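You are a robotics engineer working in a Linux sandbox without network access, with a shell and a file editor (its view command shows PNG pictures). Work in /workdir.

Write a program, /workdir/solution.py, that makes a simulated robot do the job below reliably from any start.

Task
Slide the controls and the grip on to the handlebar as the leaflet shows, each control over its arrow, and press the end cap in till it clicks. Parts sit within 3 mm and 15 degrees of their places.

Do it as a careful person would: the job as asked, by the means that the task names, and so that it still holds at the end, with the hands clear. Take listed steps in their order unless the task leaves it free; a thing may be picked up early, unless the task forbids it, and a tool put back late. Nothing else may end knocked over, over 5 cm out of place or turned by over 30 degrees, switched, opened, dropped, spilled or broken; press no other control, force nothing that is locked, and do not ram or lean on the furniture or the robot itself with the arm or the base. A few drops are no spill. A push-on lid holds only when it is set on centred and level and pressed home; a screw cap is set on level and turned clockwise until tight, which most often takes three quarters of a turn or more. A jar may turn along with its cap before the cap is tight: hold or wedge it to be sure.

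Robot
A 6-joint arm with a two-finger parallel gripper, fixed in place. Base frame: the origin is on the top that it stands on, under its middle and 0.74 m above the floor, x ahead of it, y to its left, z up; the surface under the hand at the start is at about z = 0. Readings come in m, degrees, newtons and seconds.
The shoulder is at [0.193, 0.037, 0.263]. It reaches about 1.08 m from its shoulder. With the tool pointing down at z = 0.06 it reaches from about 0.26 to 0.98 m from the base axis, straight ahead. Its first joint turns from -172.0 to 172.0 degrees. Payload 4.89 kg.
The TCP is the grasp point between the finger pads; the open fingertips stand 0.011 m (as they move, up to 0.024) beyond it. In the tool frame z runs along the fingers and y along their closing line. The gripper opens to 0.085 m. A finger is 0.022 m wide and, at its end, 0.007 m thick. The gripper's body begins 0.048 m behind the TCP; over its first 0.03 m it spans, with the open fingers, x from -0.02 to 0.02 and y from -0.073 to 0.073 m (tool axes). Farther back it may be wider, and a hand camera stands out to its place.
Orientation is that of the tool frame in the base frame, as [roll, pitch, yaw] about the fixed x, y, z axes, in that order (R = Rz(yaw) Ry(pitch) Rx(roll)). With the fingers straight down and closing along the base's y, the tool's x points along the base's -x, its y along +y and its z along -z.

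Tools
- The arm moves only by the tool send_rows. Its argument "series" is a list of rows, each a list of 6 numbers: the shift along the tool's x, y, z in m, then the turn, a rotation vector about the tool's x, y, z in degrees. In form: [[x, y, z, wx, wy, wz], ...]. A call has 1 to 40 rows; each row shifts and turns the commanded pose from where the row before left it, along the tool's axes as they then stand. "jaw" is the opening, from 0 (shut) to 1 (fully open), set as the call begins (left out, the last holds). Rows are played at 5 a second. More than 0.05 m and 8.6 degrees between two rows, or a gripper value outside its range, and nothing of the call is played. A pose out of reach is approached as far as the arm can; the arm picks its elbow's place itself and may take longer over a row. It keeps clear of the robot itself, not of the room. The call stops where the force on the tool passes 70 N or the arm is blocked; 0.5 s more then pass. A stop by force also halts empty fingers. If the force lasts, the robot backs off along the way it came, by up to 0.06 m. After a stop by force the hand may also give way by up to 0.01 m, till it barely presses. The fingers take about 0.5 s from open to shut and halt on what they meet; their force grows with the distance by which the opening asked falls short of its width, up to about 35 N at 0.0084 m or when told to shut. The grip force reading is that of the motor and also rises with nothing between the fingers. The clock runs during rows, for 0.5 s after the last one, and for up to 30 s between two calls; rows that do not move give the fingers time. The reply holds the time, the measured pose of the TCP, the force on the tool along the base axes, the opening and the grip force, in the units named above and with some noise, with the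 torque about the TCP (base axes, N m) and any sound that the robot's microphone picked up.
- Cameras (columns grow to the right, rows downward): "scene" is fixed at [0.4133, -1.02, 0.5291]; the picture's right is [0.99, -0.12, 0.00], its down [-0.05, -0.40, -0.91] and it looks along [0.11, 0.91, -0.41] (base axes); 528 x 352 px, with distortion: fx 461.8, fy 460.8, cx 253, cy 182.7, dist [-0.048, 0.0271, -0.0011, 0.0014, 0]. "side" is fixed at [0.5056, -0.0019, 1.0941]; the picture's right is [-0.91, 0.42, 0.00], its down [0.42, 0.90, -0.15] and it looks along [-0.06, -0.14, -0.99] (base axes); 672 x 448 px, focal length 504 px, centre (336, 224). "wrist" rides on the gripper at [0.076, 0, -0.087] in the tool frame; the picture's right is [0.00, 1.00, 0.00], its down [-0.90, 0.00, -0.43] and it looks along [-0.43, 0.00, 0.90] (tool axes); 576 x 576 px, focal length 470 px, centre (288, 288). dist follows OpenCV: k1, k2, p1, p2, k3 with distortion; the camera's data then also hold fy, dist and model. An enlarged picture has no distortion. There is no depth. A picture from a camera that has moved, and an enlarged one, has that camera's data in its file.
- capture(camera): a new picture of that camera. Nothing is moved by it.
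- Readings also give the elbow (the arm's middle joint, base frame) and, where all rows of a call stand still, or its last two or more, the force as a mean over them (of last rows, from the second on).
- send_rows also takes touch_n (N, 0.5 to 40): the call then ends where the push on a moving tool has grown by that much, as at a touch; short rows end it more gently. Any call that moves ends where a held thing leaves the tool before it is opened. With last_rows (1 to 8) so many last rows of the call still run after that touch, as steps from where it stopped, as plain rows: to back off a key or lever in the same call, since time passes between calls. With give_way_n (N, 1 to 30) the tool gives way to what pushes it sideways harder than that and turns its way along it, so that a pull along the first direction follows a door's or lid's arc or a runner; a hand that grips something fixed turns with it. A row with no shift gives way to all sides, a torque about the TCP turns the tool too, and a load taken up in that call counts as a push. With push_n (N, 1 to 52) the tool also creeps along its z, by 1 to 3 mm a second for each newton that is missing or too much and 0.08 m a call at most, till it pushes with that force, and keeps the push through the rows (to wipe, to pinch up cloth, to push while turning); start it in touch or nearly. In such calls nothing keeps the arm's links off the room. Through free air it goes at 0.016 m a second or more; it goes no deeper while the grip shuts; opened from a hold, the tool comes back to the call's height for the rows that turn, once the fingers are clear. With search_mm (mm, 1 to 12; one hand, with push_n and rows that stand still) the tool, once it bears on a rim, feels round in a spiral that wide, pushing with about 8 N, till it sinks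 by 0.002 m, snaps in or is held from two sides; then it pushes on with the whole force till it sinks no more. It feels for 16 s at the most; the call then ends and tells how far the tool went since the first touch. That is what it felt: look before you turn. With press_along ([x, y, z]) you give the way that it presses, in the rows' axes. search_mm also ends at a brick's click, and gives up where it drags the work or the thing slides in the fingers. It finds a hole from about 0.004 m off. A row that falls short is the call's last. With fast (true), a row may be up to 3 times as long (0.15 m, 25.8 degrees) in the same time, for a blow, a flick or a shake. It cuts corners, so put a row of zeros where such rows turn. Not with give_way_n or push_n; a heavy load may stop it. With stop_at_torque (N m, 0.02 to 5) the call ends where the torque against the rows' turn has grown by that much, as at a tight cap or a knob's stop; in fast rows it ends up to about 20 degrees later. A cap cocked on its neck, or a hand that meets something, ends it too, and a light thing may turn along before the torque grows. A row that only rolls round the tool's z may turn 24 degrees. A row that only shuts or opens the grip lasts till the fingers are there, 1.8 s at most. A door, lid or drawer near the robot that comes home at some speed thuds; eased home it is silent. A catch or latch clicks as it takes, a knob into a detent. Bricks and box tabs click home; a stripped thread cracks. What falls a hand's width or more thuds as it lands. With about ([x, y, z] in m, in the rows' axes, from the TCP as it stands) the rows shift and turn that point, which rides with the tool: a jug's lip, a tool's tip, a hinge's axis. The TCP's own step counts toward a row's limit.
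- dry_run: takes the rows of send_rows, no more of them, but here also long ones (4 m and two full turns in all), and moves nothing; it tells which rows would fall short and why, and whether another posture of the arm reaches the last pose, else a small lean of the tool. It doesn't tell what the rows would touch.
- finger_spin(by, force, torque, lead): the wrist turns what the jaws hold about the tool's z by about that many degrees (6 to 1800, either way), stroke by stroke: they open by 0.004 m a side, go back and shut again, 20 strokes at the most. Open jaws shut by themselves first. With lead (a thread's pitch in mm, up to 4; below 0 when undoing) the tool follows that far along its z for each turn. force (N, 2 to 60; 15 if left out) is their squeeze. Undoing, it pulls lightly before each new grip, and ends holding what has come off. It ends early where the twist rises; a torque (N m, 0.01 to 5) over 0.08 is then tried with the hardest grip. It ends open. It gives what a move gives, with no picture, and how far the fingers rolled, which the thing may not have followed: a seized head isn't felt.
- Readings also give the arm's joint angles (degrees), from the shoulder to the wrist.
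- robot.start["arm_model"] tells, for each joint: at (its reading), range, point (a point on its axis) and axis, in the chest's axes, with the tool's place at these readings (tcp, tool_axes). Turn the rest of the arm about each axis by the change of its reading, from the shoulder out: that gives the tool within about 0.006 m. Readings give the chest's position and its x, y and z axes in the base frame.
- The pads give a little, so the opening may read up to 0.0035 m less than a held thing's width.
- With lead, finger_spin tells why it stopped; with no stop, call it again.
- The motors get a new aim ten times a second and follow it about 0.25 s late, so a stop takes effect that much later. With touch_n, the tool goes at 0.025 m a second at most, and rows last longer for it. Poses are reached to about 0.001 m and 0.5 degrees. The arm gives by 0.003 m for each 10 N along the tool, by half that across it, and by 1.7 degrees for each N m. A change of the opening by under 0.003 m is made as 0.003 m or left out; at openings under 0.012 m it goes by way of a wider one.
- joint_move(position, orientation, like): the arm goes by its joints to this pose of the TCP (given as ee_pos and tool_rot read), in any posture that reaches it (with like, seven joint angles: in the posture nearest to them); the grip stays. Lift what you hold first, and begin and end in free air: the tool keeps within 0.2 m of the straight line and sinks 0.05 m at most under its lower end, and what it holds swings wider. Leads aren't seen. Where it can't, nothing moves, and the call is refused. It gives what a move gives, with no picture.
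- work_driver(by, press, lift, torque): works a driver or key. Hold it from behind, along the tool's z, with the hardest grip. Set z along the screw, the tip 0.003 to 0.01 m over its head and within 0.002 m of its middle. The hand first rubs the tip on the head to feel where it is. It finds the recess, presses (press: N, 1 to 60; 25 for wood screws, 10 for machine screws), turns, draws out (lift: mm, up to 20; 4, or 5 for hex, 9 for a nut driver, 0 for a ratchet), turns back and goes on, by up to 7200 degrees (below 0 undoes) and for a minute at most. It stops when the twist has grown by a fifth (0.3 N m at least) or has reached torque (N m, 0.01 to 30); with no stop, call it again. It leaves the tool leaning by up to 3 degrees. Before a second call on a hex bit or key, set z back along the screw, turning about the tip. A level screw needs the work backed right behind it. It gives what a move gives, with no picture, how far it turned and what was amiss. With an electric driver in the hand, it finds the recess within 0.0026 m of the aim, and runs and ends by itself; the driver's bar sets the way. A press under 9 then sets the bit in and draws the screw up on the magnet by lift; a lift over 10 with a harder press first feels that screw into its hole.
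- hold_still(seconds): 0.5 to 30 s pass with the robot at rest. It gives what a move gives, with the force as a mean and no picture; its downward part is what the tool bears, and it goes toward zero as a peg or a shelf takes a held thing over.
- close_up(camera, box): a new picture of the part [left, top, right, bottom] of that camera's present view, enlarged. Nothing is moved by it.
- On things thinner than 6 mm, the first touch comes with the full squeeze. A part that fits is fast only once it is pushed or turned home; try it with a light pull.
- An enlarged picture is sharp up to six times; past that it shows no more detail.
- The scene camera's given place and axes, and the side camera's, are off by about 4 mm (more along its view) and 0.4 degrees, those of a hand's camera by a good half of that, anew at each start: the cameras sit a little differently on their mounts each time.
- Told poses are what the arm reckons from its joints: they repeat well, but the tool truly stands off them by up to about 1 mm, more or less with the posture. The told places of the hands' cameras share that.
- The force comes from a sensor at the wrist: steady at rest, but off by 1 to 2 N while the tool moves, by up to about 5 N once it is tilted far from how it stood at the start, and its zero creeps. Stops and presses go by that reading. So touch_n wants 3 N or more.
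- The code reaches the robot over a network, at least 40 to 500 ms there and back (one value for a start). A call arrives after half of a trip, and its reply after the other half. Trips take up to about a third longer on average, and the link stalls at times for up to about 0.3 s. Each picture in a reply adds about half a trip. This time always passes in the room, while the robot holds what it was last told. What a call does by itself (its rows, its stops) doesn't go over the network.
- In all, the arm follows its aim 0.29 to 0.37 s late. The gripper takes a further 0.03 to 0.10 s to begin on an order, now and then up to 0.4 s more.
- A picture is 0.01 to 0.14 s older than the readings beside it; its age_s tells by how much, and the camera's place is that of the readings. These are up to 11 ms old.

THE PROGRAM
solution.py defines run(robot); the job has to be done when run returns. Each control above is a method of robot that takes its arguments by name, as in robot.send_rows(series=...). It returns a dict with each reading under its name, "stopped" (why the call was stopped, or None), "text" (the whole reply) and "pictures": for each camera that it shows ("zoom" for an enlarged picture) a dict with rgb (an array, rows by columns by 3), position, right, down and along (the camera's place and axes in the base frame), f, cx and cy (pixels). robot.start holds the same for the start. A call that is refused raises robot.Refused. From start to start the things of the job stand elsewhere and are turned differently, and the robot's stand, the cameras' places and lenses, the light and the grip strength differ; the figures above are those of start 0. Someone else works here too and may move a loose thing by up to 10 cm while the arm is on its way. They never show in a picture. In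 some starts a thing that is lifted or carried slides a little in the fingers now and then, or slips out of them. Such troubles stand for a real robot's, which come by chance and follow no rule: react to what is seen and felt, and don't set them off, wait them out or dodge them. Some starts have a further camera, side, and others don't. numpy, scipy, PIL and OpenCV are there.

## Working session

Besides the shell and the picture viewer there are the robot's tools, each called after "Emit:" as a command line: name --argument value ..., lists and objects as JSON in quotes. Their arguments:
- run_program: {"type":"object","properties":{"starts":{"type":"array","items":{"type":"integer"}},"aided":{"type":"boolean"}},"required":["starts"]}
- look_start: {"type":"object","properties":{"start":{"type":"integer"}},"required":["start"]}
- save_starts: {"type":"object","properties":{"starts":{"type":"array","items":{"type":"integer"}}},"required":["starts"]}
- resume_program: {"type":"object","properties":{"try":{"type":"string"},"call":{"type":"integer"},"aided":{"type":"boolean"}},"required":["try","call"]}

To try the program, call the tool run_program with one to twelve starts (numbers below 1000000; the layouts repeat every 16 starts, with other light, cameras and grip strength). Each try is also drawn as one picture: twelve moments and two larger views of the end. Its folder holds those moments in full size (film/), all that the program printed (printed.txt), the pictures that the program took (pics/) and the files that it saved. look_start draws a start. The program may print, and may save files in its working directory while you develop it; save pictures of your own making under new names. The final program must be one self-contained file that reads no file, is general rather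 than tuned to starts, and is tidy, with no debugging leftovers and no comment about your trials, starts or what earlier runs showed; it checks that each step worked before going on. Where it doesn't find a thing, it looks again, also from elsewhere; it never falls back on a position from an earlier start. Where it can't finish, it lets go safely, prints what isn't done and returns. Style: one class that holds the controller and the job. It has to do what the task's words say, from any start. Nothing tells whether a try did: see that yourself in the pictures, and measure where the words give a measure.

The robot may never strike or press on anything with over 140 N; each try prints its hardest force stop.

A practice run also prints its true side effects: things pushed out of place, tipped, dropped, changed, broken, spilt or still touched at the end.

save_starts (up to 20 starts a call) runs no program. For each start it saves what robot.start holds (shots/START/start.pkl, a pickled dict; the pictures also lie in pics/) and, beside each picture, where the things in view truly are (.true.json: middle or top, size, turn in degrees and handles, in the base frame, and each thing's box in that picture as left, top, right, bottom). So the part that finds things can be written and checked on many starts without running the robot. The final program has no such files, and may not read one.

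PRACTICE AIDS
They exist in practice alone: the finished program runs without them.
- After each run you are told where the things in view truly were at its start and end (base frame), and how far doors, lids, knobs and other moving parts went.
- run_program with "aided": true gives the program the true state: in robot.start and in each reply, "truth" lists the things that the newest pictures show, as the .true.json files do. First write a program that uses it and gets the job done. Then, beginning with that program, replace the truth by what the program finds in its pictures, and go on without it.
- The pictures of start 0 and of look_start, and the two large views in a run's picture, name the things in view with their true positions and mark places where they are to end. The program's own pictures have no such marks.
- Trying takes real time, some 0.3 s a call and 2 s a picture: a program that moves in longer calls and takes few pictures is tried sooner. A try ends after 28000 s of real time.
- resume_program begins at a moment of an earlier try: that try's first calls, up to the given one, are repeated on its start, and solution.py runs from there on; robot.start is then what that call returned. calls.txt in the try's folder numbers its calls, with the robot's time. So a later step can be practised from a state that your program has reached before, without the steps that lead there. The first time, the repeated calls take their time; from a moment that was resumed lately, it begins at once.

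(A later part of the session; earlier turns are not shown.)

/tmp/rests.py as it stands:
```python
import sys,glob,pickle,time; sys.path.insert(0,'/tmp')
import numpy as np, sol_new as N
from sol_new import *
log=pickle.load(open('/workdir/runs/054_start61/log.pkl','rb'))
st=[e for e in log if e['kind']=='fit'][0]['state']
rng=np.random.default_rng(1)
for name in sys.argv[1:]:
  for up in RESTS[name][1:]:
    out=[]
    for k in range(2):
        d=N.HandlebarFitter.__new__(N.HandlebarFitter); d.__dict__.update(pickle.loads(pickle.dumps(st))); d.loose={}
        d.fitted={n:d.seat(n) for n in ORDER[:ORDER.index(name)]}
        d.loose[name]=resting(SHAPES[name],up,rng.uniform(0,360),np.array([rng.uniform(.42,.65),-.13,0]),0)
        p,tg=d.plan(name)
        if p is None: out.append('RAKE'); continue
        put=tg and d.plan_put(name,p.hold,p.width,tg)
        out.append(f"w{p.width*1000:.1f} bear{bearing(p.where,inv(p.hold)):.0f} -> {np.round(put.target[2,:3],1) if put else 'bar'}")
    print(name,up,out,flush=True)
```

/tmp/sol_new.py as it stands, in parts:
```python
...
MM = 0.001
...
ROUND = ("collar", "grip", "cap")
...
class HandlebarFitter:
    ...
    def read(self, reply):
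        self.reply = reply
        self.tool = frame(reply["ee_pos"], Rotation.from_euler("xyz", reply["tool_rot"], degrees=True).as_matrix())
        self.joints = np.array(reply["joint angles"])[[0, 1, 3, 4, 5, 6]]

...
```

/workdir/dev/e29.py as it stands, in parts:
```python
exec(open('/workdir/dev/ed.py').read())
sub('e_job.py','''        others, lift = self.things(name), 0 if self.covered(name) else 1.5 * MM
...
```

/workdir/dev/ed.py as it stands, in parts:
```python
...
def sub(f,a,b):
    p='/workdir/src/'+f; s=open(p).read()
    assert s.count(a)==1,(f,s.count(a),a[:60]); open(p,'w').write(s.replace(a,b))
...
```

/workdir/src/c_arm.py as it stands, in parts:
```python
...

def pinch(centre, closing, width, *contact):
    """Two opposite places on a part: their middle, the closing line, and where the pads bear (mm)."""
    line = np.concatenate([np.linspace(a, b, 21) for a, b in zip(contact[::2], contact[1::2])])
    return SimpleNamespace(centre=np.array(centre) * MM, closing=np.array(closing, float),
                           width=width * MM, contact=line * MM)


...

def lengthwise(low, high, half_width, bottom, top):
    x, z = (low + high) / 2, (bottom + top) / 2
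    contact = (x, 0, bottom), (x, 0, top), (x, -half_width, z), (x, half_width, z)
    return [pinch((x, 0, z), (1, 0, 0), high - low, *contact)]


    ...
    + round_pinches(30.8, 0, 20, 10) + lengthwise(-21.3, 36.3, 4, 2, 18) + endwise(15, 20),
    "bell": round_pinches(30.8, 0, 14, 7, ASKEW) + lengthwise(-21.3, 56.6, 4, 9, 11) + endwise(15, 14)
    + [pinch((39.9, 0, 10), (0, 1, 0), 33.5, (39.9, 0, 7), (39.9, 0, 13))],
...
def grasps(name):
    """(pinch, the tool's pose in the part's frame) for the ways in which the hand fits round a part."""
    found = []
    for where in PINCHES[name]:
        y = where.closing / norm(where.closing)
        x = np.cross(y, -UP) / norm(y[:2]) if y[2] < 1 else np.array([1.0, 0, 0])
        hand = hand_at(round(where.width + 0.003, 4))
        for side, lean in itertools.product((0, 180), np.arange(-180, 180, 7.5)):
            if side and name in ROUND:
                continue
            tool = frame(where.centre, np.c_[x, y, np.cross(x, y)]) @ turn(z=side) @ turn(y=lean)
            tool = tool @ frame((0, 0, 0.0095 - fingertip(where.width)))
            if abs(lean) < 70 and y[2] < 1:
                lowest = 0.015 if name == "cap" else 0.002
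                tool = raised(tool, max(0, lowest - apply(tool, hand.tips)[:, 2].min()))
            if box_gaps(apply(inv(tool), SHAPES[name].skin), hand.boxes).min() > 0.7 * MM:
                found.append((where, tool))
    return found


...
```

```bash
cd /workdir; sed -n 1,412p src/d_job.py
```

```text
# -------------------------------------------------------------------------------------- job

ORDER = ("display", "bell", "lever", "throttle", "collar", "grip", "cap")
CONTROLS = ORDER[:4]
# Each part's place on the bar: the height of its lower end, and the arrow that it points along.
SEATS = {"display": (49, 270), "bell": (69, 180), "lever": (83, 90), "throttle": (103, 0),
         "collar": (125, 0), "grip": (135, 0), "cap": (212, 0)}
RING_HEIGHTS = {"display": 20, "bell": 14, "lever": 20, "throttle": 22, "collar": 10, "grip": 90, "cap": 24}
STILL = [0.0] * 6
SURE = 0.6
HEADROOM = 0.15
# Openings asked for on the rubber grip: one that flattens it for a firm hold, one that leaves it round.
FIRM, EASED = 0.021, 0.030


class HandlebarFitter:
    """Finds the kit with the cameras and fits its parts one by one.

    A step that doesn't work out raises RuntimeError; the part is then put down and looked for anew.
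    """

    def __init__(self, robot):
        self.robot = robot
        self.troubles = (RuntimeError, ValueError, cv2.error, robot.Refused)
        self.read(robot.start)
        self.asked, self.jaw = self.tool, OPEN

        # The hand's camera: its place on the tool, the corrections to its told place, and its white.
        camera = robot.start["pictures"]["wrist"]
        self.lens = inv(self.tool) @ make_view(camera).pose
        self.focal, self.pixels = camera["f"], camera["rgb"].shape[0]
        self.lens_fix, self.skew = np.eye(4), np.eye(4)
        self.white = None

        # Where things are.  The kit's frame is the stand's as first measured; merits tell how sure a sighting is;
        # a part is fitted once it is on the bar, and settled once it has been seen on its seat.
        self.kit = self.stand = self.held = None
        self.loose, self.fitted, self.merits = {}, {}, {}
        self.settled = set()
        self.stand_in_doubt = self.stack_in_doubt = False
        self.clicked, self.presses = False, 0

        # What has been done so far, so that a second attempt differs from the first.
        self.survey_count = 0
        self.last_held_at, self.false_leads = [], []
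        self.attempts, self.missed_widths = collections.Counter(), collections.Counter()

    # ---- moving

    def read(self, reply):
        self.reply = reply
        self.tool = frame(reply["ee_pos"], Rotation.from_euler("xyz", reply["tool_rot"], degrees=True).as_matrix())
        self.joints = np.array(reply["joint angles"])[[0, 1, 3, 4, 5, 6]]

    def send(self, rows, **options):
        """Play rows, keeping track of the pose asked for; gives why they were stopped, if they were."""
        for first in range(0, len(rows), 40):
            series = [[float(v) for v in row] for row in rows[first:first + 40]]
            self.read(self.robot.send_rows(series=series, **options))
            heard = str(self.reply.get("heard"))
            self.clicked |= "cap" in self.fitted and ("click" in heard or "snap" in heard)
            if self.reply["stopped"] or "push_n" in options:
                self.asked = self.tool
                return self.reply["stopped"]
            self.asked = functools.reduce(np.matmul, map(twist, series), self.asked)
        return None

    def follow(self, poses, **options):
        return self.send([step_between(a, b) for a, b in zip([self.asked, *poses], poses)], **options)

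    def slide(self, goal, stride=0.02, **options):
        """Go straight to a pose; gives why the move was stopped, if it was."""
        change = step_between(self.asked, goal)
        count = int(max(norm(change[:3]) / stride, norm(change[3:]) / 6)) + 1
        return self.follow([self.asked @ twist(change * (k + 1) / count) for k in range(count)], **options)

    def feel(self):
        """The force on the tool at rest."""
        self.send([STILL] * 3)
        return np.array(self.reply.get("mean force", self.reply["contact_force"]))

    def set_jaw(self, opening):
        self.jaw = min(opening, OPEN)
        self.send([STILL] * 4, jaw=self.jaw / OPEN)

    def travel(self, goal):
        """Go to a pose by a way that keeps clear of everything known."""
        way = self.route(self.joints, joints_for(goal))
        if way is None:
            raise RuntimeError("there is no free way for the arm")
        rows, last = [], self.asked
        stride = 0.03 if self.held else 0.045
        for start, end in zip(way, way[1:]):
            for count in itertools.count(1):
                poses = [arm_at(joints)[0] for joints in np.linspace(start, end, count + 1)[1:]]
                steps = np.array([step_between(a, b) for a, b in zip([last] + poses, poses)])
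                if norm(steps[:, :3], axis=1).max() < stride and norm(steps[:, 3:], axis=1).max() < 8.4:
                    break
            rows += [*steps, STILL]
            last = poses[-1]
        stopped = self.send(rows)
        left = step_between(self.asked, self.tool)
        self.asked = self.asked @ twist(left * (1 if norm(left[:3]) > 0.002 else 0.3))
        if stopped or norm(step_between(self.tool, goal)[:3]) > 0.006:
            raise RuntimeError(f"the arm didn't arrive ({stopped})")

    def back_off(self):
        """Draw the hand straight away from whatever it stands close to."""
        things, load = self.things(), self.load()
        opening = self.held.width if self.held else self.jaw

        def gaps(shift):
            return [self.clearance(joints_for(frame(k * shift) @ self.tool), opening, things, load)
                    for k in (0, 0.05, 0.12, 0.25, 0.5, 0.75, 1)]

        if gaps(0 * UP)[0] < 0.018:
            ways = [UP, -self.tool[:3, 2]] + [hand_axes(azimuth, lean)[:3, 0]
                                              for azimuth in range(0, 360, 45) for lean in (0, 45)]
            shifts = [length * way for way in ways for length in (0.07, 0.12)]
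            shift = max(shifts, key=lambda shift: sum(gaps(shift)) + 5 * min(gaps(shift)[1:]) + 0.02 * shift[2])
            self.slide(frame(shift) @ self.tool, 0.005, touch_n=8)

    # ---- keeping clear

    def things(self, without=None, close=None, room=0.0):
        """Points on the bar and the parts, with the room to leave round each.

        The part named by without is left out, or else taken at the pose close, with that room.
        """
        sets = [(apply(self.stand, BAR.skin), 0)]
        sets += [(apply(pose, SHAPES[n].skin), 0) for n, pose in self.fitted.items() if n != without]
        sets += [(apply(pose, SHAPES[n].skin), 0.004) for n, pose in self.loose.items() if n != without]
        if close is not None:
            sets.append((apply(close, SHAPES[without].skin), room))
        points = np.concatenate([skin for skin, _ in sets])
        return SimpleNamespace(points=points, tree=cKDTree(points),
                               room=np.concatenate([np.full(len(skin), room) for skin, room in sets]))

    def floor(self, points, spread=0.0):
        """The height of the table, the board or the stand's plate under the points."""
        level = np.zeros(np.shape(points)[:-1])
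        for pose, box in ((self.kit, BENCH[1]), (self.stand, PLATE[0])):
            local = apply(inv(pose), points)[..., :2]
            level = np.where(np.all((local > box[:2, 0] - spread) & (local < box[:2, 1] + spread), axis=-1),
                             box[2, 1], level)
        return level

    def room_gaps(self, points):
        return np.min([box_gaps(apply(inv(pose), points), boxes) for pose, boxes in (
            (self.kit, BENCH), (self.stand, PLATE), (self.kit @ LEAFLET_POSE, LEAFLET), (np.eye(4), PEDESTAL))], axis=0)

    def clearance(self, joints, opening, things, load=None):
        """The least gap between the arm, the hand or its load and anything else."""
        if joints is None:
            return -1.0
        tool, balls = arm_at(joints)
        hand = hand_at(round(opening, 3))
        local = apply(inv(tool), things.points)
        near = np.all((local > (-0.08, -0.1, -0.15)) & (local < (0.125, 0.1, 0.05)), axis=1)
        gaps = [0.025, self.room_gaps(apply(tool, hand.points)).min(),
                np.min(self.room_gaps(balls[:, :3]) - balls[:, 3]),
                np.min(things.tree.query(balls[:, :3], distance_upper_bound=0.1)[0] - balls[:, 3]),
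                np.min(box_gaps(local[near], hand.boxes) - things.room[near], initial=1),
                np.min(box_gaps(apply(inv(tool), balls[:13, :3]), hand.boxes) - balls[:13, 3])]
        if load is not None:
            carried = apply(tool, load)
            gaps += [self.room_gaps(carried).min(), things.tree.query(carried, distance_upper_bound=0.03)[0].min()]
        return min(gaps)

    def free_line(self, start, end, opening, things, margin=1.2 * MM, load=None):
        """Whether the hand can go straight from one pose to another."""
        change = step_between(start, end)
        return all(self.clearance(joints_for(start @ twist(change * k)), opening, things, load) > margin
                   for k in np.linspace(0, 1, int(norm(change[:3]) / 0.012) + 2))

    def load(self):
        return apply(self.held.pose, SHAPES[self.held.name].skin[::6]) if self.held else None

    def carrying_ways(self, start, goal):
        """Ways on which the held part turns about one axis, so that a level part keeps level; short, low ones first."""
        first, last = (arm_at(joints)[0] @ self.held.pose for joints in (start, goal))
        shift, spin = (last - first)[:3, 3], step_between(np.eye(4), last @ inv(first))[3:]
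        bows = [0 * UP, -0.1 * self.kit[:3, 1], 0.12 * self.stand[:3, 3] / norm(self.stand[:3, 3])]
        spins = [spin, spin * (1 - 360 / norm(spin))] if norm(spin) > 20 else [spin]
        for bow, spin, height, (begin, end) in itertools.product(
                bows, spins, (0, 0.11, 0.16, 0.21, 0.26), ((0, 1), (0.5, 1), (0, 0.5))):
            way = [start]
            for share in np.linspace(0, 1, int(norm(spin) / (end - begin) / 45) + 3):
                place = first[:3, 3] + share * shift + np.sin(np.pi * share) * bow
                turned = turn(*spin * np.clip((share - begin) / (end - begin), 0, 1)) @ first
                way.append(joints_for(frame((*place[:2], max(place[2], height)), turned[:3, :3]) @ inv(self.held.pose)))
            if all(joints is not None for joints in way) and np.abs(np.diff(way + [goal], axis=0)).max() < 80:
                yield way + [goal]

    def route(self, start, goal):
        """Joint angles to pass through.  Where it can, the way keeps above anything that stands on the bench."""
        if goal is None:
            return None
        things, load = self.things(), self.load()
        opening = self.held.width if self.held else self.jaw
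        points = np.concatenate([hand_at(round(opening, 3)).tips] + [load] * (load is not None))

        def gap(joints):
            inside = np.all((joints > JOINT_RANGE[:, 0] - 3) & (joints < JOINT_RANGE[:, 1] + 3))
            return self.clearance(joints if inside else None, opening, things, load)

        def lowest(joints):
            tool = arm_at(joints)[0]
            return tool[:2, 3], apply(tool, points)[:, 2].min()

        ends = [(joints, gap(joints) - MM, *lowest(joints)) for joints in (start, goal)]

        def samples(a, b):
            return np.linspace(a, b, int(np.max(np.abs(np.subtract(b, a)) * (1, 1, 1, 0.4, 0.4, 0.2)) / 1.2) + 2)

        @functools.lru_cache(maxsize=None)
        def high(a, b):
            return all(height > min(HEADROOM, *(low - 0.008 + 2 * max(0, norm(place - spot) - 0.025)
                                                for _, _, spot, low in ends))
                       for place, height in map(lowest, samples(a, b)))

        @functools.lru_cache(maxsize=None)
        def free(a, b, margin):
            return all(gap(joints) > min(margin, *(least + MM * np.abs(joints - end).max()
                                                   for end, least, _, _ in ends))
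                       for joints in samples(a, b)[::-1])

        carrying, plain = list(self.carrying_ways(start, goal)) if self.held else [], joint_ways(start, goal)
        for ways, keep_high, margin in ((carrying, True, 0.018), (carrying, True, 0.009),
                                        (plain, True, 0.018), (plain, True, 0.009), (plain, False, 0.012)):
            for way in ways:
                way = [joints for joints, _ in itertools.groupby(map(tuple, way))]
                legs = list(zip(way, way[1:]))
                if (not keep_high or all(high(*leg) for leg in legs)) and all(free(*leg, margin) for leg in legs):
                    return way
        return None

    # ---- looking

    def aim(self, point, distance, azimuth, slant):
        """The tool's pose that looks at a point from this azimuth, slant degrees off the vertical."""
        camera = hand_axes(azimuth, CAMERA_SLANT - slant) @ self.lens
        camera[:3, 3] = point - distance * camera[:3, 2]
        return camera @ inv(self.lens)

    def look_from(self, point, distance, slant, avoid=(), prefer=None, without=None):
        """Bring the camera to a free place with a free view of the point; gives the azimuth taken."""
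        things, others = self.things(), self.things(without)
        options = []
        stances = [(0, slant), (0.05, 0.85 * slant), (0.12, 0.6 * slant),
                   (0.04, slant + 16), (0.1, min(slant + 34, 62))]
        for azimuth, (further, tilt) in itertools.product(range(0, 360, 15), stances):
            tool = self.aim(point, distance + further, azimuth, tilt)
            joints = joints_for(tool)
            if joints is None:
                continue
            sight = np.linspace(point, (tool @ self.lens)[:3, 3], 24)[4:]
            cost = np.abs((joints - self.joints) * (1, 1, 1, 0.6, 0.6, 0.5)).max()
            cost += 900 * further + (400 + 5 * (tilt - slant)) * (tilt > slant + 5)
            cost += 8000 * max(0, 0.03 - others.tree.query(sight)[0].min())
            cost += 200 * (self.room_gaps(sight).min() < 0.005)
            cost += sum(3 * max(0, 85 - abs((azimuth - used + 180) % 360 - 180)) for used in avoid)
            if prefer is not None:
                cost += 3 * abs((azimuth - prefer + 180) % 360 - 180)
            options.append((cost, azimuth, tool, joints))
        for _, azimuth, tool, joints in sorted(options, key=lambda option: option[0]):
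            if self.clearance(joints, OPEN, things) > 0.02 and self.route(self.joints, joints):
                self.travel(tool)
                if self.jaw < OPEN and not self.held:
                    self.set_jaw(OPEN)
                return azimuth
        raise RuntimeError("the camera can't get a view")

    def picture(self, point=None, size=None):
        """A view by the hand's camera, enlarged to this size round a point if one is given."""
        if point is None:
            picture, distance = self.robot.capture(camera="wrist")["pictures"]["wrist"], self.tool[2, 3] + 0.1
        else:
            local = apply(inv(self.tool @ self.lens), point)
            distance = local[2]
            half = int(np.clip(self.focal * size / distance / 2, self.pixels / 12, self.pixels / 2))
            u, v = np.clip(self.pixels / 2 + self.focal * local[:2] / distance, half, self.pixels - half).astype(int)
            box = [int(edge) for edge in (u - half, v - half, u + half, v + half)]
            picture = self.robot.close_up(camera="wrist", box=box)["pictures"]["zoom"]
        view = make_view(picture, self.white, distance)
        view.pose = self.skew @ view.pose @ self.lens_fix
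        view.tool = view.pose @ inv(self.lens)
        fingers = hand_at(round(float(self.reply["opening"]), 3)).shape
        view.fingers = view.hidden = grown(draw(fingers, view.tool, view)[0], 0.004 * view.f)
        return view

    def mask(self, view, *without):
        """Mark what the fingers, the stand and all parts but these cover in a view."""
        view.hidden = view.fingers.copy()
        others = [(SHAPES[n], pose) for n, pose in {**self.loose, **self.fitted}.items() if n not in without]
        for shape, pose in [(BAR, self.stand)] + [(LABEL, self.stand)] * bool(without) + others:
            if apply(inv(view.pose) @ pose, shape.corners)[:, 2].min() > 0.01:
                view.hidden |= grown(draw(shape, pose, view)[0], 0.006 * view.f)
        return view

    def off_bench(self, view):
        """The pixels of an overview that show the robot, the leaflet, a wall or what is far from the stand."""
        size = view.labels.shape[::-1]
        grid = np.dstack(np.meshgrid(*[np.arange(4, length, 8) for length in size]))
        pixels = grid.reshape(-1, 2)
        away = norm(on_level(view, pixels, 0) - self.stand[:3, 3], axis=1) > 0.65
        for height in np.arange(0.04, min(0.34, view.pose[2, 3]), 0.025):
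            away |= self.room_gaps(on_level(view, pixels, height)) < 0
        return cv2.resize(away.reshape(grid.shape[:2]).astype(np.uint8), size, interpolation=cv2.INTER_NEAREST)

    def mask_stack(self, view, name):
        """For a part on the bar, mark what stands in front of it and the colours of what lies behind it."""
        top = SEATS[name][0] + RING_HEIGHTS[name]
        above = solid(lathe([(11.1, min(top + 8, 225)), (11.1, 226)], GREY), spacing=200)
        view.hidden = view.fingers | grown(draw(above, self.stand, view)[0] * (name != "cap"), 2)
        view.behind = draw(LABEL, self.stand, view)[0]
        for other, pose in {**self.loose, **self.fitted}.items():
            if other != name and apply(inv(view.pose) @ pose, SHAPES[other].corners)[:, 2].min() > 0.01:
                canvas = draw(SHAPES[other], pose, view)[0]
                in_front = (canvas == GREY) | (canvas > 0) & (other in self.fitted and SEATS[other][0] >= top)
                view.hidden |= grown(in_front, 0.004 * view.f)
                view.behind = np.where(canvas > 0, canvas, view.behind)
        view.behind = cv2.dilate(view.behind * (view.behind != GREY), np.ones((7, 7), np.uint8))
        return view

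    # ---- finding the stand

    def glimpses(self):
        """Views in which the stand may show, the cheapest first."""
        for picture in self.robot.start["pictures"].values():
            yield make_view(picture, distance=1.0)
        for camera, picture in self.robot.start["pictures"].items():
            if camera != "wrist":
                height, width = picture["rgb"].shape[:2]
                white = np.percentile(picture["rgb"].reshape(-1, 3), 80, axis=0)
                tiles = sorted(itertools.product((-1.5, -0.5, 0.5, 1.5), repeat=2), key=norm)
                for x, y in [(0, 0)] + tiles:
                    box = [int(size * (0.5 + 0.21 * at + 0.17 * side))
                           for side in (-1, 1) for size, at in ((width, x), (height, y))]
                    yield make_view(self.robot.close_up(camera=camera, box=box)["pictures"]["zoom"], white, 1.0)
        outward = self.tool[:3, 3] * (1, 1, 0) / norm(self.tool[:2, 3])
        self.slide(raised(self.tool, 0.5 - self.tool[2, 3]), 0.03)
        for azimuth in range(-150, 151, 50):
            self.slide(frame(0.42 * outward + 0.5 * UP) @ hand_axes(heading(outward) + 160 + azimuth, 0), 0.03)
            yield self.picture()

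    def split_lens(self, views, tools):
        """The told places of camera and tool differ by the mount and by a fixed shift; take the shift out."""
        axes = np.concatenate([np.c_[tool[:3, :3], np.eye(3)] for tool in tools] + [0.15 * np.eye(6)[3:]])
        gaps = np.concatenate([(view.pose - tool)[:3, 3] for view, tool in zip(views, tools)] + [np.zeros(3)])
        mount, shift = np.linalg.lstsq(axes, gaps, rcond=None)[0].reshape(2, 3)
        self.lens[:3, 3], self.skew = mount, frame(-shift)
        for view in views:
            view.pose = self.skew @ view.pose

    def find_stand(self):
        """Search for the stand's label in one view after another, and measure it with the hand's camera."""
        for view in self.glimpses():
            merit, self.stand = find_label(view)
            try:
                if merit > 0.6:
                    return self.measure_stand()
            except self.troubles as error:
                print(f"stand: {error}")
        self.kit = None
        raise RuntimeError("the stand isn't to be seen")

    def measure_stand(self):
        """Fit the stand's label from several sides; that also trues the hand's camera."""
        self.kit, self.skew = self.stand, np.eye(4)
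        self.look_from(apply(self.stand, (0.05, 0.05, LABEL_TOP)), 0.5, 0)
        view = self.picture()
        merit, stand = find_label(view)
        if merit < 0.55:
            raise RuntimeError("it isn't where it seemed to be")
        self.kit = self.stand = refine(LABEL, stand, [self.mask(view)], (5, 5, 0.1, 0.1, 0.1, 5), (8, 5, 3, 2))[0]
        blank = apply(self.stand, [(x, y, LABEL_TOP) for x in (-0.05, 0.05) for y in (-0.05, 0.05)])
        self.white = np.median(sample(view.raw, project(view, blank)[0]), axis=0)
        label, views, tools, used = apply(self.stand, LABEL_TOP * UP), [], [], []
        for slant in (8, 35, 35, 8):
            used.append(self.look_from(label, 0.33, slant, used))
            views.append(self.mask(self.picture(label, 0.22)))
            tools.append(self.tool)
        self.split_lens(views, tools)
        stand, share, lens_fix = refine(LABEL, self.stand, views, (5, 5, 0.2, 0.03, 0.03, 5), lens=True)
        if share < 0.5:
            raise RuntimeError("its label can't be made out")
        self.lens, self.lens_fix = self.lens @ lens_fix, lens_fix
        self.shift_stand(stand)
        self.kit = self.stand

    def shift_stand(self, pose):
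        """Take the stand, with what is on it, to be at this pose."""
        moved = frame(pose[:3, 3] * (1, 1, 0)) @ turn(z=heading(pose[:3, 0])) @ inv(self.stand)
        self.stand = moved @ self.stand
        self.fitted = {name: moved @ pose for name, pose in self.fitted.items()}

    def check_stand(self):
        """Look whether the stand has been pushed aside."""
        label, views, used = apply(self.stand, LABEL_TOP * UP), [], []
        for _ in range(3):
            used.append(self.look_from(label, 0.48, 25, used))
            views.append(self.picture(label, 0.42))
        fits = [refine(LABEL, start, views, (5, 5, 0.1, 0.03, 0.03, 5), (8, 5, 3, 2, 1))[:2]
                for start in [self.stand] + [find_label(view)[1] for view in views]]
        stand, share = max(fits, key=lambda fit: fit[1])
        moved = norm(step_between(self.stand, stand) * (1 / MM, 1 / MM, 0, 0, 0, 1)) > 2.5
        if share > 0.4 and (moved or share > fits[0][1] + 0.05):
            self.shift_stand(stand)
        self.stand_in_doubt = False
```

```bash
cd /workdir; cat > /tmp/e1.py <<'EOF'
exec(open('/workdir/dev/ed.py').read())
f='/workdir/src/c_arm.py'
sub(f,'''def pinch(centre, closing, width, *contact):
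    """Two opposite places on a part: their middle, the closing line, and where the pads bear (mm)."""
''','''def pinch(centre, closing, width, *contact, lean=180):
    """Two opposite places on a part: their middle, the closing line, and where the pads bear (mm).

    lean is how far from the part's top side the hand may come at them.
    """
''')
sub(f,'''width=width * MM, contact=line * MM)''','''width=width * MM, contact=line * MM, lean=lean)''')
sub(f,'''def lengthwise(low, high, half_width, bottom, top):''','''def lengthwise(low, high, half_width, bottom, top, lean=180):''')
sub(f,'''high - low, *contact)]''','''high - low, *contact, lean=lean)]''')
sub(f,'''lengthwise(-21.3, 56.6, 4, 9, 11)''','''lengthwise(-21.3, 56.6, 4, 9, 11, lean=135)''')
sub(f,'''np.arange(-180, 180, 7.5)):
            if side and name in ROUND:''','''np.arange(-180, 180, 7.5)):
            if side and name in ROUND or abs(lean) > where.lean:''')
EOF
python3 /tmp/e1.py; bash dev/build.sh final; cp solution.py /tmp/sol_new.py; awk 'length>120' solution.py; time python3 /tmp/rests.py bell; cat dev/chaos.py; cat dev/r3.py
```

```text
1984 solution.py
bell (0.17, 0, -1) ['w77.9 bear7 -> [ 0.   1.  -0.3]', 'w77.9 bear7 -> [ 0.   1.  -0.3]']
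bell (0, 1, -0.27) ['w77.9 bear8 -> [0. 0. 1.]', 'w77.9 bear8 -> [0. 0. 1.]']
bell (0, -1, -0.27) ['w14.0 bear29 -> [-0.1 -0.9  0.5]', 'w77.9 bear8 -> [0. 0. 1.]']
bell (-0.1, 1, 0.6) ['w30.8 bear6 -> [0. 0. 1.]', 'w30.8 bear6 -> [0. 0. 1.]']
bell (-0.1, -1, 0.6) ['w77.9 bear8 -> [0. 0. 1.]', 'w77.9 bear8 -> [0. 0. 1.]']
# practice only: let parts go in mid-carry, to exercise the recovery
_rng=np.random.default_rng(); _dropped=collections.Counter()
_travel=Debug.travel; _sight=Debug.sight_bar
def _drop(s):
    _dropped[s.held.name]+=1; print('DROP',s.held.name,_show(inv(s.stand)@s.tool@s.held.pose))
    s.send([STILL]*3,jaw=min(1,(s.held.width+.008)/OPEN)); s.send([STILL]*4,jaw=s.jaw/OPEN)
def travel(s,goal):
    if s.held and s.holding() and _dropped[s.held.name]<1 and _rng.uniform()<.75:
        way=s.route(s.joints,joints_for(goal))
        if way:
            js=np.concatenate([np.linspace(a,b,int(np.abs(np.subtract(a,b)).max())+2) for a,b in zip(way,way[1:])])
            try: _travel(s,arm_at(js[int(_rng.uniform(.05,.999)*len(js))])[0])
            except RuntimeError as e: print('chaos',e)
            if s.holding(): _drop(s)
            raise RuntimeError('dropped')
    _travel(s,goal)
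Debug.travel=travel
# practice only: tumble each part a few times before fitting it
_rng=np.random.default_rng()
def fit(s,name,_fit=Debug.fit):
    for k in range({'grip':0,'collar':1,'cap':1}.get(name,2)*(name not in s.fitted)):
        try:
            s.recover()
            if not s.locate(name): print('NOT FOUND',name,s.true(name)); continue
            pick=next(s.picks(name,s.loose[name],{n:off_axis(g[0]) for n,g in enumerate(grasps(name))}))
            s.pick_up(name,pick)
            places=s.free_places(name,apply(s.kit,(.15,-.17,0))); place=places[0]; best=None
            for _ in range(400):
                tool=hand_axes(_rng.uniform(0,360),_rng.uniform(-75,75))@turn(x=_rng.uniform(-40,40)); T=tool@s.held.pose
                mid=apply(T,SHAPES[name].middle); low=apply(T,SHAPES[name].corners)[:,2].min()
                tool=frame((place[0]-mid[0],place[1]-mid[1],_rng.uniform(.02,.035)-low))@tool; score=T[2,2]+_rng.uniform(0,1.2)
                if (best is None or score<best[0]) and s.clearance(joints_for(tool),s.held.width+.01,s.things(),s.load())>.012 and s.route(s.joints,joints_for(tool)): best=(score,tool)
            s.travel(best[1]); print('DROP',name,_show(s.tool@s.held.pose)); s.set_jaw(min(OPEN,s.held.width+.02)); s.last_held_at=[s.tool[:3,3]*(1,1,0)+.02*UP]; s.held=None; s.slide(raised(s.asked,.06))
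        except (RuntimeError,StopIteration,TypeError) as e: print('setup',name,repr(e))
    _fit(s,name)
Debug.fit=fitTraceback (most recent call last):
  File "/tmp/e1.py", line 3, in <module>
    sub(f,'''def pinch(centre, closing, width, *contact):
    ~~~^^^^^^^^^^^^^^^^^^^^^^^^^^^^^^^^^^^^^^^^^^^^^^^^^^
        """Two opposite places on a part: their middle, the closing line, and where the pads bear (mm)."""
        ^^^^^^^^^^^^^^^^^^^^^^^^^^^^^^^^^^^^^^^^^^^^^^^^^^^^^^^^^^^^^^^^^^^^^^^^^^^^^^^^^^^^^^^^^^^^^^^^^^
    ...<4 lines>...
        """
        ^^^
    ''')
    ^^^^
  File "<string>", line 3, in sub
FileNotFoundError: [Errno 2] No such file or directory: '/workdir/src//workdir/src/c_arm.py'

real	1m27.482s
user	1m27.056s
sys	0m0.102s
```

```bash
cd /workdir; sed -i "s#f='/workdir/src/c_arm.py'#f='c_arm.py'#" /tmp/e1.py; python3 /tmp/e1.py; bash dev/build.sh final; cp solution.py /tmp/sol_new.py; awk 'length>120' solution.py; time python3 /tmp/rests.py bell
```

```text
1987 solution.py
bell (0.17, 0, -1) ['w30.8 bear14 -> [0.9 0.  0.4]', 'w30.8 bear14 -> [0.9 0.  0.4]']
bell (0, 1, -0.27) ['w77.9 bear8 -> [0. 0. 1.]', 'w77.9 bear8 -> [0. 0. 1.]']
bell (0, -1, -0.27) ['w14.0 bear29 -> [-0.1 -0.9  0.5]', 'w77.9 bear8 -> [0. 0. 1.]']
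bell (-0.1, 1, 0.6) ['w30.8 bear6 -> [0. 0. 1.]', 'w30.8 bear6 -> [0. 0. 1.]']
bell (-0.1, -1, 0.6) ['w77.9 bear8 -> [0. 0. 1.]', 'w77.9 bear8 -> [0. 0. 1.]']
real	1m24.618s
user	1m24.567s
sys	0m0.074s
```

```bash
cd /workdir; cp solution.py dev/final_v3.py
```

```text
(no output)
```

Emit:
run_program --starts '[66,67,68,69,70,71]'

```text
start 66: the program ran to its end; ended at 726 s after 313 calls; force stops 0; side effects: none; picture: runs/056_start66/film.png
truly, at the start (base frame, m): clip-on display middle [0.752, -0.385, 0.026], turned 73.0 degrees; bike bell middle [0.55, -0.198, 0.022], turned 27.0 degrees; cut-out brake lever middle [0.672, -0.336, 0.073], turned 168.0 degrees; blue paddle throttle middle [0.196, -0.275, 0.02], turned -165.0 degrees; grip collar middle [0.444, -0.514, 0.005], turned 94.0 degrees; rubber grip middle [0.136, -0.472, 0.045], turned -112.0 degrees; bar end cap middle [0.384, -0.468, 0.012], turned -13.0 degrees; handlebar stand middle [0.44, -0.335, 0.118], turned 180.0 degrees; handlebar kit board middle [0.44, -0.325, 0.004], turned 180.0 degrees
truly, at the end (base frame, m): clip-on display middle [0.44, -0.328, 0.066], turned 178.0 degrees; bike bell middle [0.457, -0.337, 0.082], turned 86.0 degrees; cut-out brake lever middle [0.442, -0.36, 0.147], turned 0.0 degrees; blue paddle throttle middle [0.425, -0.336, 0.114], turned -87.0 degrees; grip collar middle [0.44, -0.335, 0.13], turned -85.0 degrees; rubber grip middle [0.44, -0.336, 0.18], turned -174.0 degrees; bar end cap middle [0.44, -0.335, 0.224], turned -72.0 degrees; handlebar stand middle [0.44, -0.335, 0.118], turned 180.0 degrees; handlebar kit board middle [0.44, -0.325, 0.004], turned 180.0 degrees; handlebar leaflet middle [0.71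, -0.575, 0.133], turned 180.0 degrees
All parts are at their places.

start 67: the program ran to its end; ended at 725 s after 326 calls; force stops 0; side effects: none; picture: runs/056_start67/film.png
truly, at the start (base frame, m): clip-on display middle [0.301, -0.313, 0.026], turned 71.0 degrees; bike bell middle [0.177, -0.305, 0.013], turned 175.0 degrees; cut-out brake lever middle [0.325, -0.207, 0.073], turned -165.0 degrees; blue paddle throttle middle [0.25, -0.691, 0.02], turned 72.0 degrees; grip collar middle [0.336, -0.599, 0.014], turned -137.0 degrees; rubber grip middle [0.374, -0.727, 0.054], turned -38.0 degrees; bar end cap middle [0.442, -0.56, 0.021], turned 108.0 degrees; handlebar stand middle [0.335, -0.46, 0.118], turned -90.0 degrees
truly, at the end (base frame, m): clip-on display middle [0.328, -0.46, 0.066], turned -91.0 degrees; bike bell middle [0.336, -0.443, 0.082], turned 179.0 degrees; cut-out brake lever middle [0.36, -0.459, 0.147], turned 88.0 degrees; blue paddle throttle middle [0.335, -0.475, 0.114], turned 0.0 degrees; grip collar middle [0.336, -0.46, 0.13], turned -24.0 degrees; rubber grip middle [0.336, -0.46, 0.18], turned -99.0 degrees; bar end cap middle [0.335, -0.46, 0.224], turned 52.0 degrees; handlebar stand middle [0.335, -0.46, 0.118], turned -90.0 degrees; handlebar kit board middle [0.325, -0.46, 0.005], turned -90.0 degrees
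All parts are at their places.

start 68: the program ran to its end; ended at 798 s after 318 calls; force stops 0; side effects: none; picture: runs/056_start68/film.png
truly, at the start (base frame, m): clip-on display middle [0.407, -0.04, 0.026], turned 164.0 degrees; bike bell middle [0.538, -0.243, 0.022], turned 131.0 degrees; cut-out brake lever middle [0.411, 0.053, 0.073], turned -130.0 degrees; blue paddle throttle middle [0.691, -0.436, 0.011], turned -134.0 degrees; grip collar middle [0.519, 0.117, 0.012], turned -133.0 degrees; rubber grip middle [0.8, -0.33, 0.054], turned -148.0 degrees; bar end cap middle [0.699, -0.189, 0.021], turned 46.0 degrees; handlebar leaflet middle [0.576, 0.237, 0.133], turned -45.0 degrees; orange shop t-shirt middle [0.185, 0.54, 0.046], its own corners (two of the hem, then the upper outer ends) [[0.271, 0.616, 0.007], [0.19, 0.511, 0.006], [0.184, 0.682, 0.011], [0.285, 0.541, 0.006]], the middle of its top edge [0.072, 0.465, 0.008], 13% lying open; shirt crate middle [0.17, 0.537, 0.055], turned -45.0 degrees
truly, at the end (base frame, m): clip-on display middle [0.592, -0.129, 0.066], turned -46.0 degrees; bike bell middle [0.586, -0.11, 0.082], turned -140.0 degrees; cut-out brake lever middle [0.614, -0.105, 0.147], turned 135.0 degrees; blue paddle throttle middle [0.608, -0.134, 0.114], turned 47.0 degrees; grip collar middle [0.597, -0.124, 0.13], turned -42.0 degrees; rubber grip middle [0.597, -0.123, 0.18], turned -158.0 degrees; bar end cap middle [0.597, -0.124, 0.224], turned -25.0 degrees; handlebar stand middle [0.597, -0.124, 0.118], turned -45.0 degrees; handlebar kit board middle [0.59, -0.131, 0.005], turned -45.0 degrees; handlebar leaflet middle [0.576, 0.237, 0.133], turned -45.0 degrees
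All parts are at their places.

start 69: the program ran to its end; ended at 817 s after 357 calls; force stops 0; side effects: none; picture: runs/056_start69/film.png
truly, at the start (base frame, m): clip-on display middle [0.379, 0.007, 0.026], turned -20.0 degrees; bike bell middle [0.57, -0.301, 0.017], turned 40.0 degrees; cut-out brake lever middle [0.33, 0.103, 0.073], turned 153.0 degrees; blue paddle throttle middle [0.657, -0.268, 0.02], turned -30.0 degrees; grip collar middle [0.419, 0.066, 0.014], turned -118.0 degrees; rubber grip middle [0.799, -0.303, 0.016], turned 44.0 degrees; bar end cap middle [0.677, -0.173, 0.021], turned 36.0 degrees
truly, at the end (base frame, m): clip-on display middle [0.521, -0.059, 0.066], turned -45.0 degrees; bike bell middle [0.514, -0.041, 0.082], turned -136.0 degrees; cut-out brake lever middle [0.543, -0.035, 0.147], turned 134.0 degrees; blue paddle throttle middle [0.537, -0.065, 0.114], turned 44.0 degrees; grip collar middle [0.526, -0.054, 0.13], turned 74.0 degrees; rubber grip middle [0.527, -0.053, 0.18], turned 174.0 degrees; bar end cap middle [0.527, -0.053, 0.224], turned 20.0 degrees; handlebar stand middle [0.527, -0.053, 0.118], turned -45.0 degrees; handlebar kit board middle [0.52, -0.06, 0.005], turned -45.0 degrees; handlebar leaflet middle [0.524, 0.289, 0.133], turned -44.0 degrees
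All parts are at their places.

start 70: the program ran to its end; ended at 908 s after 399 calls; force stops 0; side effects: none; picture: runs/056_start70/film.png
truly, at the start (base frame, m): clip-on display middle [0.494, -0.058, 0.026], turned 34.0 degrees; bike bell middle [0.576, -0.288, 0.022], turned 177.0 degrees; cut-out brake lever middle [0.393, 0.013, 0.073], turned 38.0 degrees; blue paddle throttle middle [0.772, -0.349, 0.02], turned 4.0 degrees; grip collar middle [0.73, -0.053, 0.005], turned 88.0 degrees; rubber grip middle [0.708, -0.262, 0.054], turned 168.0 degrees; bar end cap middle [0.804, -0.129, 0.012], turned -60.0 degrees
truly, at the end (base frame, m): clip-on display middle [0.593, -0.129, 0.066], turned -44.0 degrees; bike bell middle [0.585, -0.112, 0.082], turned -134.0 degrees; cut-out brake lever middle [0.614, -0.105, 0.147], turned 135.0 degrees; blue paddle throttle middle [0.609, -0.135, 0.114], turned 47.0 degrees; grip collar middle [0.598, -0.124, 0.13], turned 133.0 degrees; rubber grip middle [0.598, -0.124, 0.18], turned 156.0 degrees; bar end cap middle [0.598, -0.124, 0.224], turned -92.0 degrees; handlebar stand middle [0.598, -0.124, 0.118], turned -45.0 degrees; handlebar kit board middle [0.591, -0.131, 0.005], turned -45.0 degrees; handlebar leaflet middle [0.567, 0.245, 0.133], turned -45.0 degrees
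display: it sits too awkwardly in the fingers
All parts are at their places.

start 71: the program ran to its end; ended at 722 s after 333 calls; force stops 0; side effects: none; picture: runs/056_start71/film.png
truly, at the start (base frame, m): clip-on display middle [0.61, -0.275, 0.026], turned -4.0 degrees; bike bell middle [0.324, -0.225, 0.022], turned 90.0 degrees; cut-out brake lever middle [0.678, -0.361, 0.073], turned -17.0 degrees; blue paddle throttle middle [0.205, -0.2, 0.019], turned 162.0 degrees; grip collar middle [0.351, -0.498, 0.005], turned -174.0 degrees; rubber grip middle [0.191, -0.434, 0.054], turned -83.0 degrees; bar end cap middle [0.291, -0.468, 0.012], turned -79.0 degrees
truly, at the end (base frame, m): clip-on display middle [0.44, -0.328, 0.066], turned 178.0 degrees; bike bell middle [0.457, -0.336, 0.082], turned 89.0 degrees; cut-out brake lever middle [0.442, -0.359, 0.147], turned 0.0 degrees; blue paddle throttle middle [0.425, -0.336, 0.114], turned -87.0 degrees; grip collar middle [0.44, -0.335, 0.13], turned 65.0 degrees; rubber grip middle [0.44, -0.335, 0.18], turned -140.0 degrees; bar end cap middle [0.44, -0.335, 0.224], turned -134.0 degrees; handlebar stand middle [0.44, -0.335, 0.118], turned 180.0 degrees; handlebar kit board middle [0.44, -0.325, 0.005], turned -180.0 degrees; handlebar leaflet middle [0.713, -0.569, 0.133], turned 179.0 degrees
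throttle: it isn't where it was
All parts are at their places.
```

Emit:
run_program --starts '[72,73,74,75,76,77]'

```text
start 72: the program ran to its end; ended at 826 s after 323 calls; force stops 0; side effects: none; picture: runs/057_start72/film.png
truly, at the start (base frame, m): clip-on display middle [0.326, -0.103, 0.026], turned 132.0 degrees; bike bell middle [0.516, -0.417, 0.013], turned 121.0 degrees; cut-out brake lever middle [0.37, 0.04, 0.073], turned -88.0 degrees; blue paddle throttle middle [0.728, -0.442, 0.019], turned 61.0 degrees; grip collar middle [0.427, -0.089, 0.014], turned -111.0 degrees; rubber grip middle [0.829, -0.25, 0.016], turned -44.0 degrees; bar end cap middle [0.672, -0.202, 0.021], turned 70.0 degrees; handlebar stand middle [0.527, -0.194, 0.118], turned -45.0 degrees; handlebar kit board middle [0.52, -0.202, 0.005], turned -45.0 degrees; handlebar leaflet middle [0.513, 0.153, 0.133], turned -42.0 degrees
truly, at the end (base frame, m): clip-on display middle [0.522, -0.2, 0.066], turned -46.0 degrees; bike bell middle [0.515, -0.182, 0.082], turned -136.0 degrees; cut-out brake lever middle [0.543, -0.176, 0.147], turned 134.0 degrees; blue paddle throttle middle [0.538, -0.206, 0.114], turned 45.0 degrees; grip collar middle [0.527, -0.195, 0.13], turned -37.0 degrees; rubber grip middle [0.527, -0.195, 0.18], turned 118.0 degrees; bar end cap middle [0.527, -0.195, 0.224], turned 25.0 degrees; handlebar stand middle [0.527, -0.195, 0.118], turned -45.0 degrees; handlebar kit board middle [0.52, -0.202, 0.005], turned -45.0 degrees; handlebar leaflet middle [0.513, 0.153, 0.133], turned -42.0 degrees
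All parts are at their places.

start 73: the program ran to its end; ended at 767 s after 328 calls; force stops 0; side effects: none; picture: runs/057_start73/film.png
truly, at the start (base frame, m): clip-on display middle [0.614, -0.255, 0.026], turned 60.0 degrees; bike bell middle [0.318, -0.18, 0.018], turned 154.0 degrees; cut-out brake lever middle [0.722, -0.383, 0.073], turned -19.0 degrees; blue paddle throttle middle [0.174, -0.213, 0.02], turned 32.0 degrees; grip collar middle [0.358, -0.451, 0.012], turned 56.0 degrees; rubber grip middle [0.187, -0.331, 0.054], turned -108.0 degrees; bar end cap middle [0.435, -0.478, 0.012], turned -180.0 degrees; handlebar stand middle [0.44, -0.335, 0.118], turned -180.0 degrees; handlebar kit board middle [0.44, -0.325, 0.005], turned -180.0 degrees; handlebar leaflet middle [0.705, -0.568, 0.133], turned 179.0 degrees
truly, at the end (base frame, m): clip-on display middle [0.441, -0.328, 0.066], turned 179.0 degrees; bike bell middle [0.458, -0.336, 0.082], turned 86.0 degrees; cut-out brake lever middle [0.443, -0.36, 0.147], turned 0.0 degrees; blue paddle throttle middle [0.425, -0.335, 0.114], turned -87.0 degrees; grip collar middle [0.44, -0.335, 0.13], turned -30.0 degrees; rubber grip middle [0.44, -0.335, 0.18], turned -161.0 degrees; bar end cap middle [0.441, -0.335, 0.225], turned 144.0 degrees; handlebar stand middle [0.44, -0.335, 0.118], turned -180.0 degrees; handlebar kit board middle [0.44, -0.325, 0.005], turned -180.0 degrees; handlebar leaflet middle [0.705, -0.568, 0.133], turned 179.0 degrees
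cap: there is no free way for the arm
All parts are at their places.

start 74: the program ran to its end; ended at 649 s after 292 calls; force stops 0; side effects: none; picture: runs/057_start74/film.png
truly, at the start (base frame, m): clip-on display middle [0.307, -0.318, 0.026], turned -59.0 degrees; bike bell middle [0.18, -0.537, 0.018], turned -60.0 degrees; cut-out brake lever middle [0.314, -0.169, 0.073], turned -97.0 degrees; blue paddle throttle middle [0.182, -0.758, 0.016], turned 152.0 degrees; grip collar middle [0.429, -0.33, 0.014], turned -115.0 degrees; rubber grip middle [0.304, -0.59, 0.054], turned 164.0 degrees; bar end cap middle [0.361, -0.654, 0.021], turned -85.0 degrees
truly, at the end (base frame, m): clip-on display middle [0.328, -0.459, 0.066], turned -91.0 degrees; bike bell middle [0.337, -0.442, 0.082], turned 176.0 degrees; cut-out brake lever middle [0.36, -0.458, 0.147], turned 88.0 degrees; blue paddle throttle middle [0.335, -0.475, 0.114], turned -2.0 degrees; grip collar middle [0.336, -0.46, 0.13], turned -26.0 degrees; rubber grip middle [0.336, -0.46, 0.18], turned 98.0 degrees; bar end cap middle [0.336, -0.46, 0.225], turned -144.0 degrees; handlebar stand middle [0.336, -0.46, 0.118], turned -90.0 degrees; handlebar kit board middle [0.325, -0.46, 0.005], turned -90.0 degrees; handlebar leaflet middle [0.575, -0.159, 0.133], turned -92.0 degrees
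All parts are at their places.

start 75: the program ran to its end; ended at 1015 s after 240 calls; force stops 0; side effects: none; picture: runs/057_start75/film.png
truly, at the start (base frame, m): clip-on display middle [0.453, 0.071, 0.026], turned 84.0 degrees; bike bell middle [0.472, -0.291, 0.013], turned 40.0 degrees; cut-out brake lever middle [0.325, -0.01, 0.073], turned 90.0 degrees; blue paddle throttle middle [0.658, -0.416, 0.02], turned 5.0 degrees; grip collar middle [0.501, 0.019, 0.014], turned -46.0 degrees; rubber grip middle [0.738, -0.313, 0.054], turned -127.0 degrees; bar end cap middle [0.662, -0.055, 0.012], turned 100.0 degrees; handlebar stand middle [0.562, -0.159, 0.118], turned -45.0 degrees; handlebar kit board middle [0.555, -0.166, 0.005], turned -45.0 degrees
truly, at the end (base frame, m): clip-on display middle [0.574, 0.016, 0.021], turned -121.0 degrees; bike bell middle [0.472, -0.291, 0.013], turned 40.0 degrees; cut-out brake lever middle [0.325, -0.01, 0.073], turned 90.0 degrees; blue paddle throttle middle [0.658, -0.416, 0.02], turned 5.0 degrees; grip collar middle [0.501, 0.019, 0.014], turned -46.0 degrees; rubber grip middle [0.738, -0.313, 0.054], turned -127.0 degrees; bar end cap middle [0.662, -0.055, 0.012], turned 100.0 degrees; handlebar stand middle [0.562, -0.159, 0.118], turned -45.0 degrees; handlebar kit board middle [0.555, -0.166, 0.005], turned -45.0 degrees; handlebar leaflet middle [0.544, 0.195, 0.133], turned -43.0 degrees
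display: the arm didn't arrive (stopped in row 26: the held thing left the tool; the commanded pose is now the measured one)
display: the hand can't get at it
display: the hand can't get at it
display: the hand can't get at it
display: the hand can't get at it
display: the hand can't get at it
display: the hand can't get at it
display: the hand can't get at it
display: the hand can't get at it
display: the hand can't get at it
display: the hand can't get at it
display: the hand can't get at it
display: the hand can't get at it
display: the hand can't get at it
display: the hand can't get at it
display: the hand can't get at it
display: the hand can't get at it
display: the hand can't get at it
display: the hand can't get at it
display: the hand can't get at it
display: the hand can't get at it
display: the hand can't get at it
display: the hand can't get at it
display: the hand can't get at it
display: the hand can't get at it
display: the hand can't get at it
display: the hand can't get at it
display: the hand can't get at it
display: the hand can't get at it
display: the hand can't get at it
Not done: the display isn't at its place: the hand can't get at it; not on the bar: display, bell, lever, throttle, collar, grip, cap

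start 76: the program ran to its end; ended at 811 s after 322 calls; force stops 0; side effects: none; picture: runs/057_start76/film.png
truly, at the start (base frame, m): clip-on display middle [0.257, -0.188, 0.024], turned 119.0 degrees; bike bell middle [0.196, -0.657, 0.022], turned 171.0 degrees; cut-out brake lever middle [0.289, -0.268, 0.073], turned 76.0 degrees; blue paddle throttle middle [0.139, -0.819, 0.011], turned 48.0 degrees; grip collar middle [0.41, -0.509, 0.01], turned -52.0 degrees; rubber grip middle [0.359, -0.777, 0.054], turned -147.0 degrees; bar end cap middle [0.428, -0.725, 0.012], turned -171.0 degrees; handlebar stand middle [0.285, -0.51, 0.118], turned -90.0 degrees
truly, at the end (base frame, m): clip-on display middle [0.278, -0.51, 0.066], turned -90.0 degrees; bike bell middle [0.285, -0.493, 0.082], turned 180.0 degrees; cut-out brake lever middle [0.309, -0.508, 0.147], turned 90.0 degrees; blue paddle throttle middle [0.285, -0.525, 0.114], turned 3.0 degrees; grip collar middle [0.285, -0.51, 0.13], turned -21.0 degrees; rubber grip middle [0.285, -0.51, 0.18], turned 122.0 degrees; bar end cap middle [0.285, -0.51, 0.224], turned 101.0 degrees; handlebar stand middle [0.285, -0.51, 0.118], turned -90.0 degrees; handlebar kit board middle [0.275, -0.51, 0.005], turned -90.0 degrees; handlebar leaflet middle [0.521, -0.252, 0.133], turned -88.0 degrees
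throttle: the hand can't get at it
All parts are at their places.

start 77: the program ran to its end; ended at 776 s after 332 calls; force stops 0; side effects: none; picture: runs/057_start77/film.png
truly, at the start (base frame, m): clip-on display middle [0.621, -0.261, 0.026], turned -80.0 degrees; bike bell middle [0.419, -0.165, 0.013], turned -1.0 degrees; cut-out brake lever middle [0.705, -0.41, 0.073], turned 144.0 degrees; blue paddle throttle middle [0.178, -0.199, 0.018], turned -110.0 degrees; grip collar middle [0.6, -0.364, 0.014], turned -29.0 degrees; rubber grip middle [0.185, -0.349, 0.054], turned -15.0 degrees; bar end cap middle [0.357, -0.529, 0.012], turned 121.0 degrees
truly, at the end (base frame, m): clip-on display middle [0.44, -0.328, 0.066], turned 180.0 degrees; bike bell middle [0.457, -0.336, 0.082], turned 89.0 degrees; cut-out brake lever middle [0.442, -0.36, 0.147], turned 0.0 degrees; blue paddle throttle middle [0.425, -0.336, 0.114], turned -89.0 degrees; grip collar middle [0.44, -0.336, 0.13], turned -58.0 degrees; rubber grip middle [0.44, -0.335, 0.18], turned -70.0 degrees; bar end cap middle [0.44, -0.336, 0.225], turned -77.0 degrees; handlebar stand middle [0.44, -0.335, 0.118], turned 180.0 degrees; handlebar kit board middle [0.44, -0.325, 0.004], turned -180.0 degrees; handlebar leaflet middle [0.737, -0.578, 0.133], turned -179.0 degrees
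bell: it isn't where it was
All parts are at their places.
```

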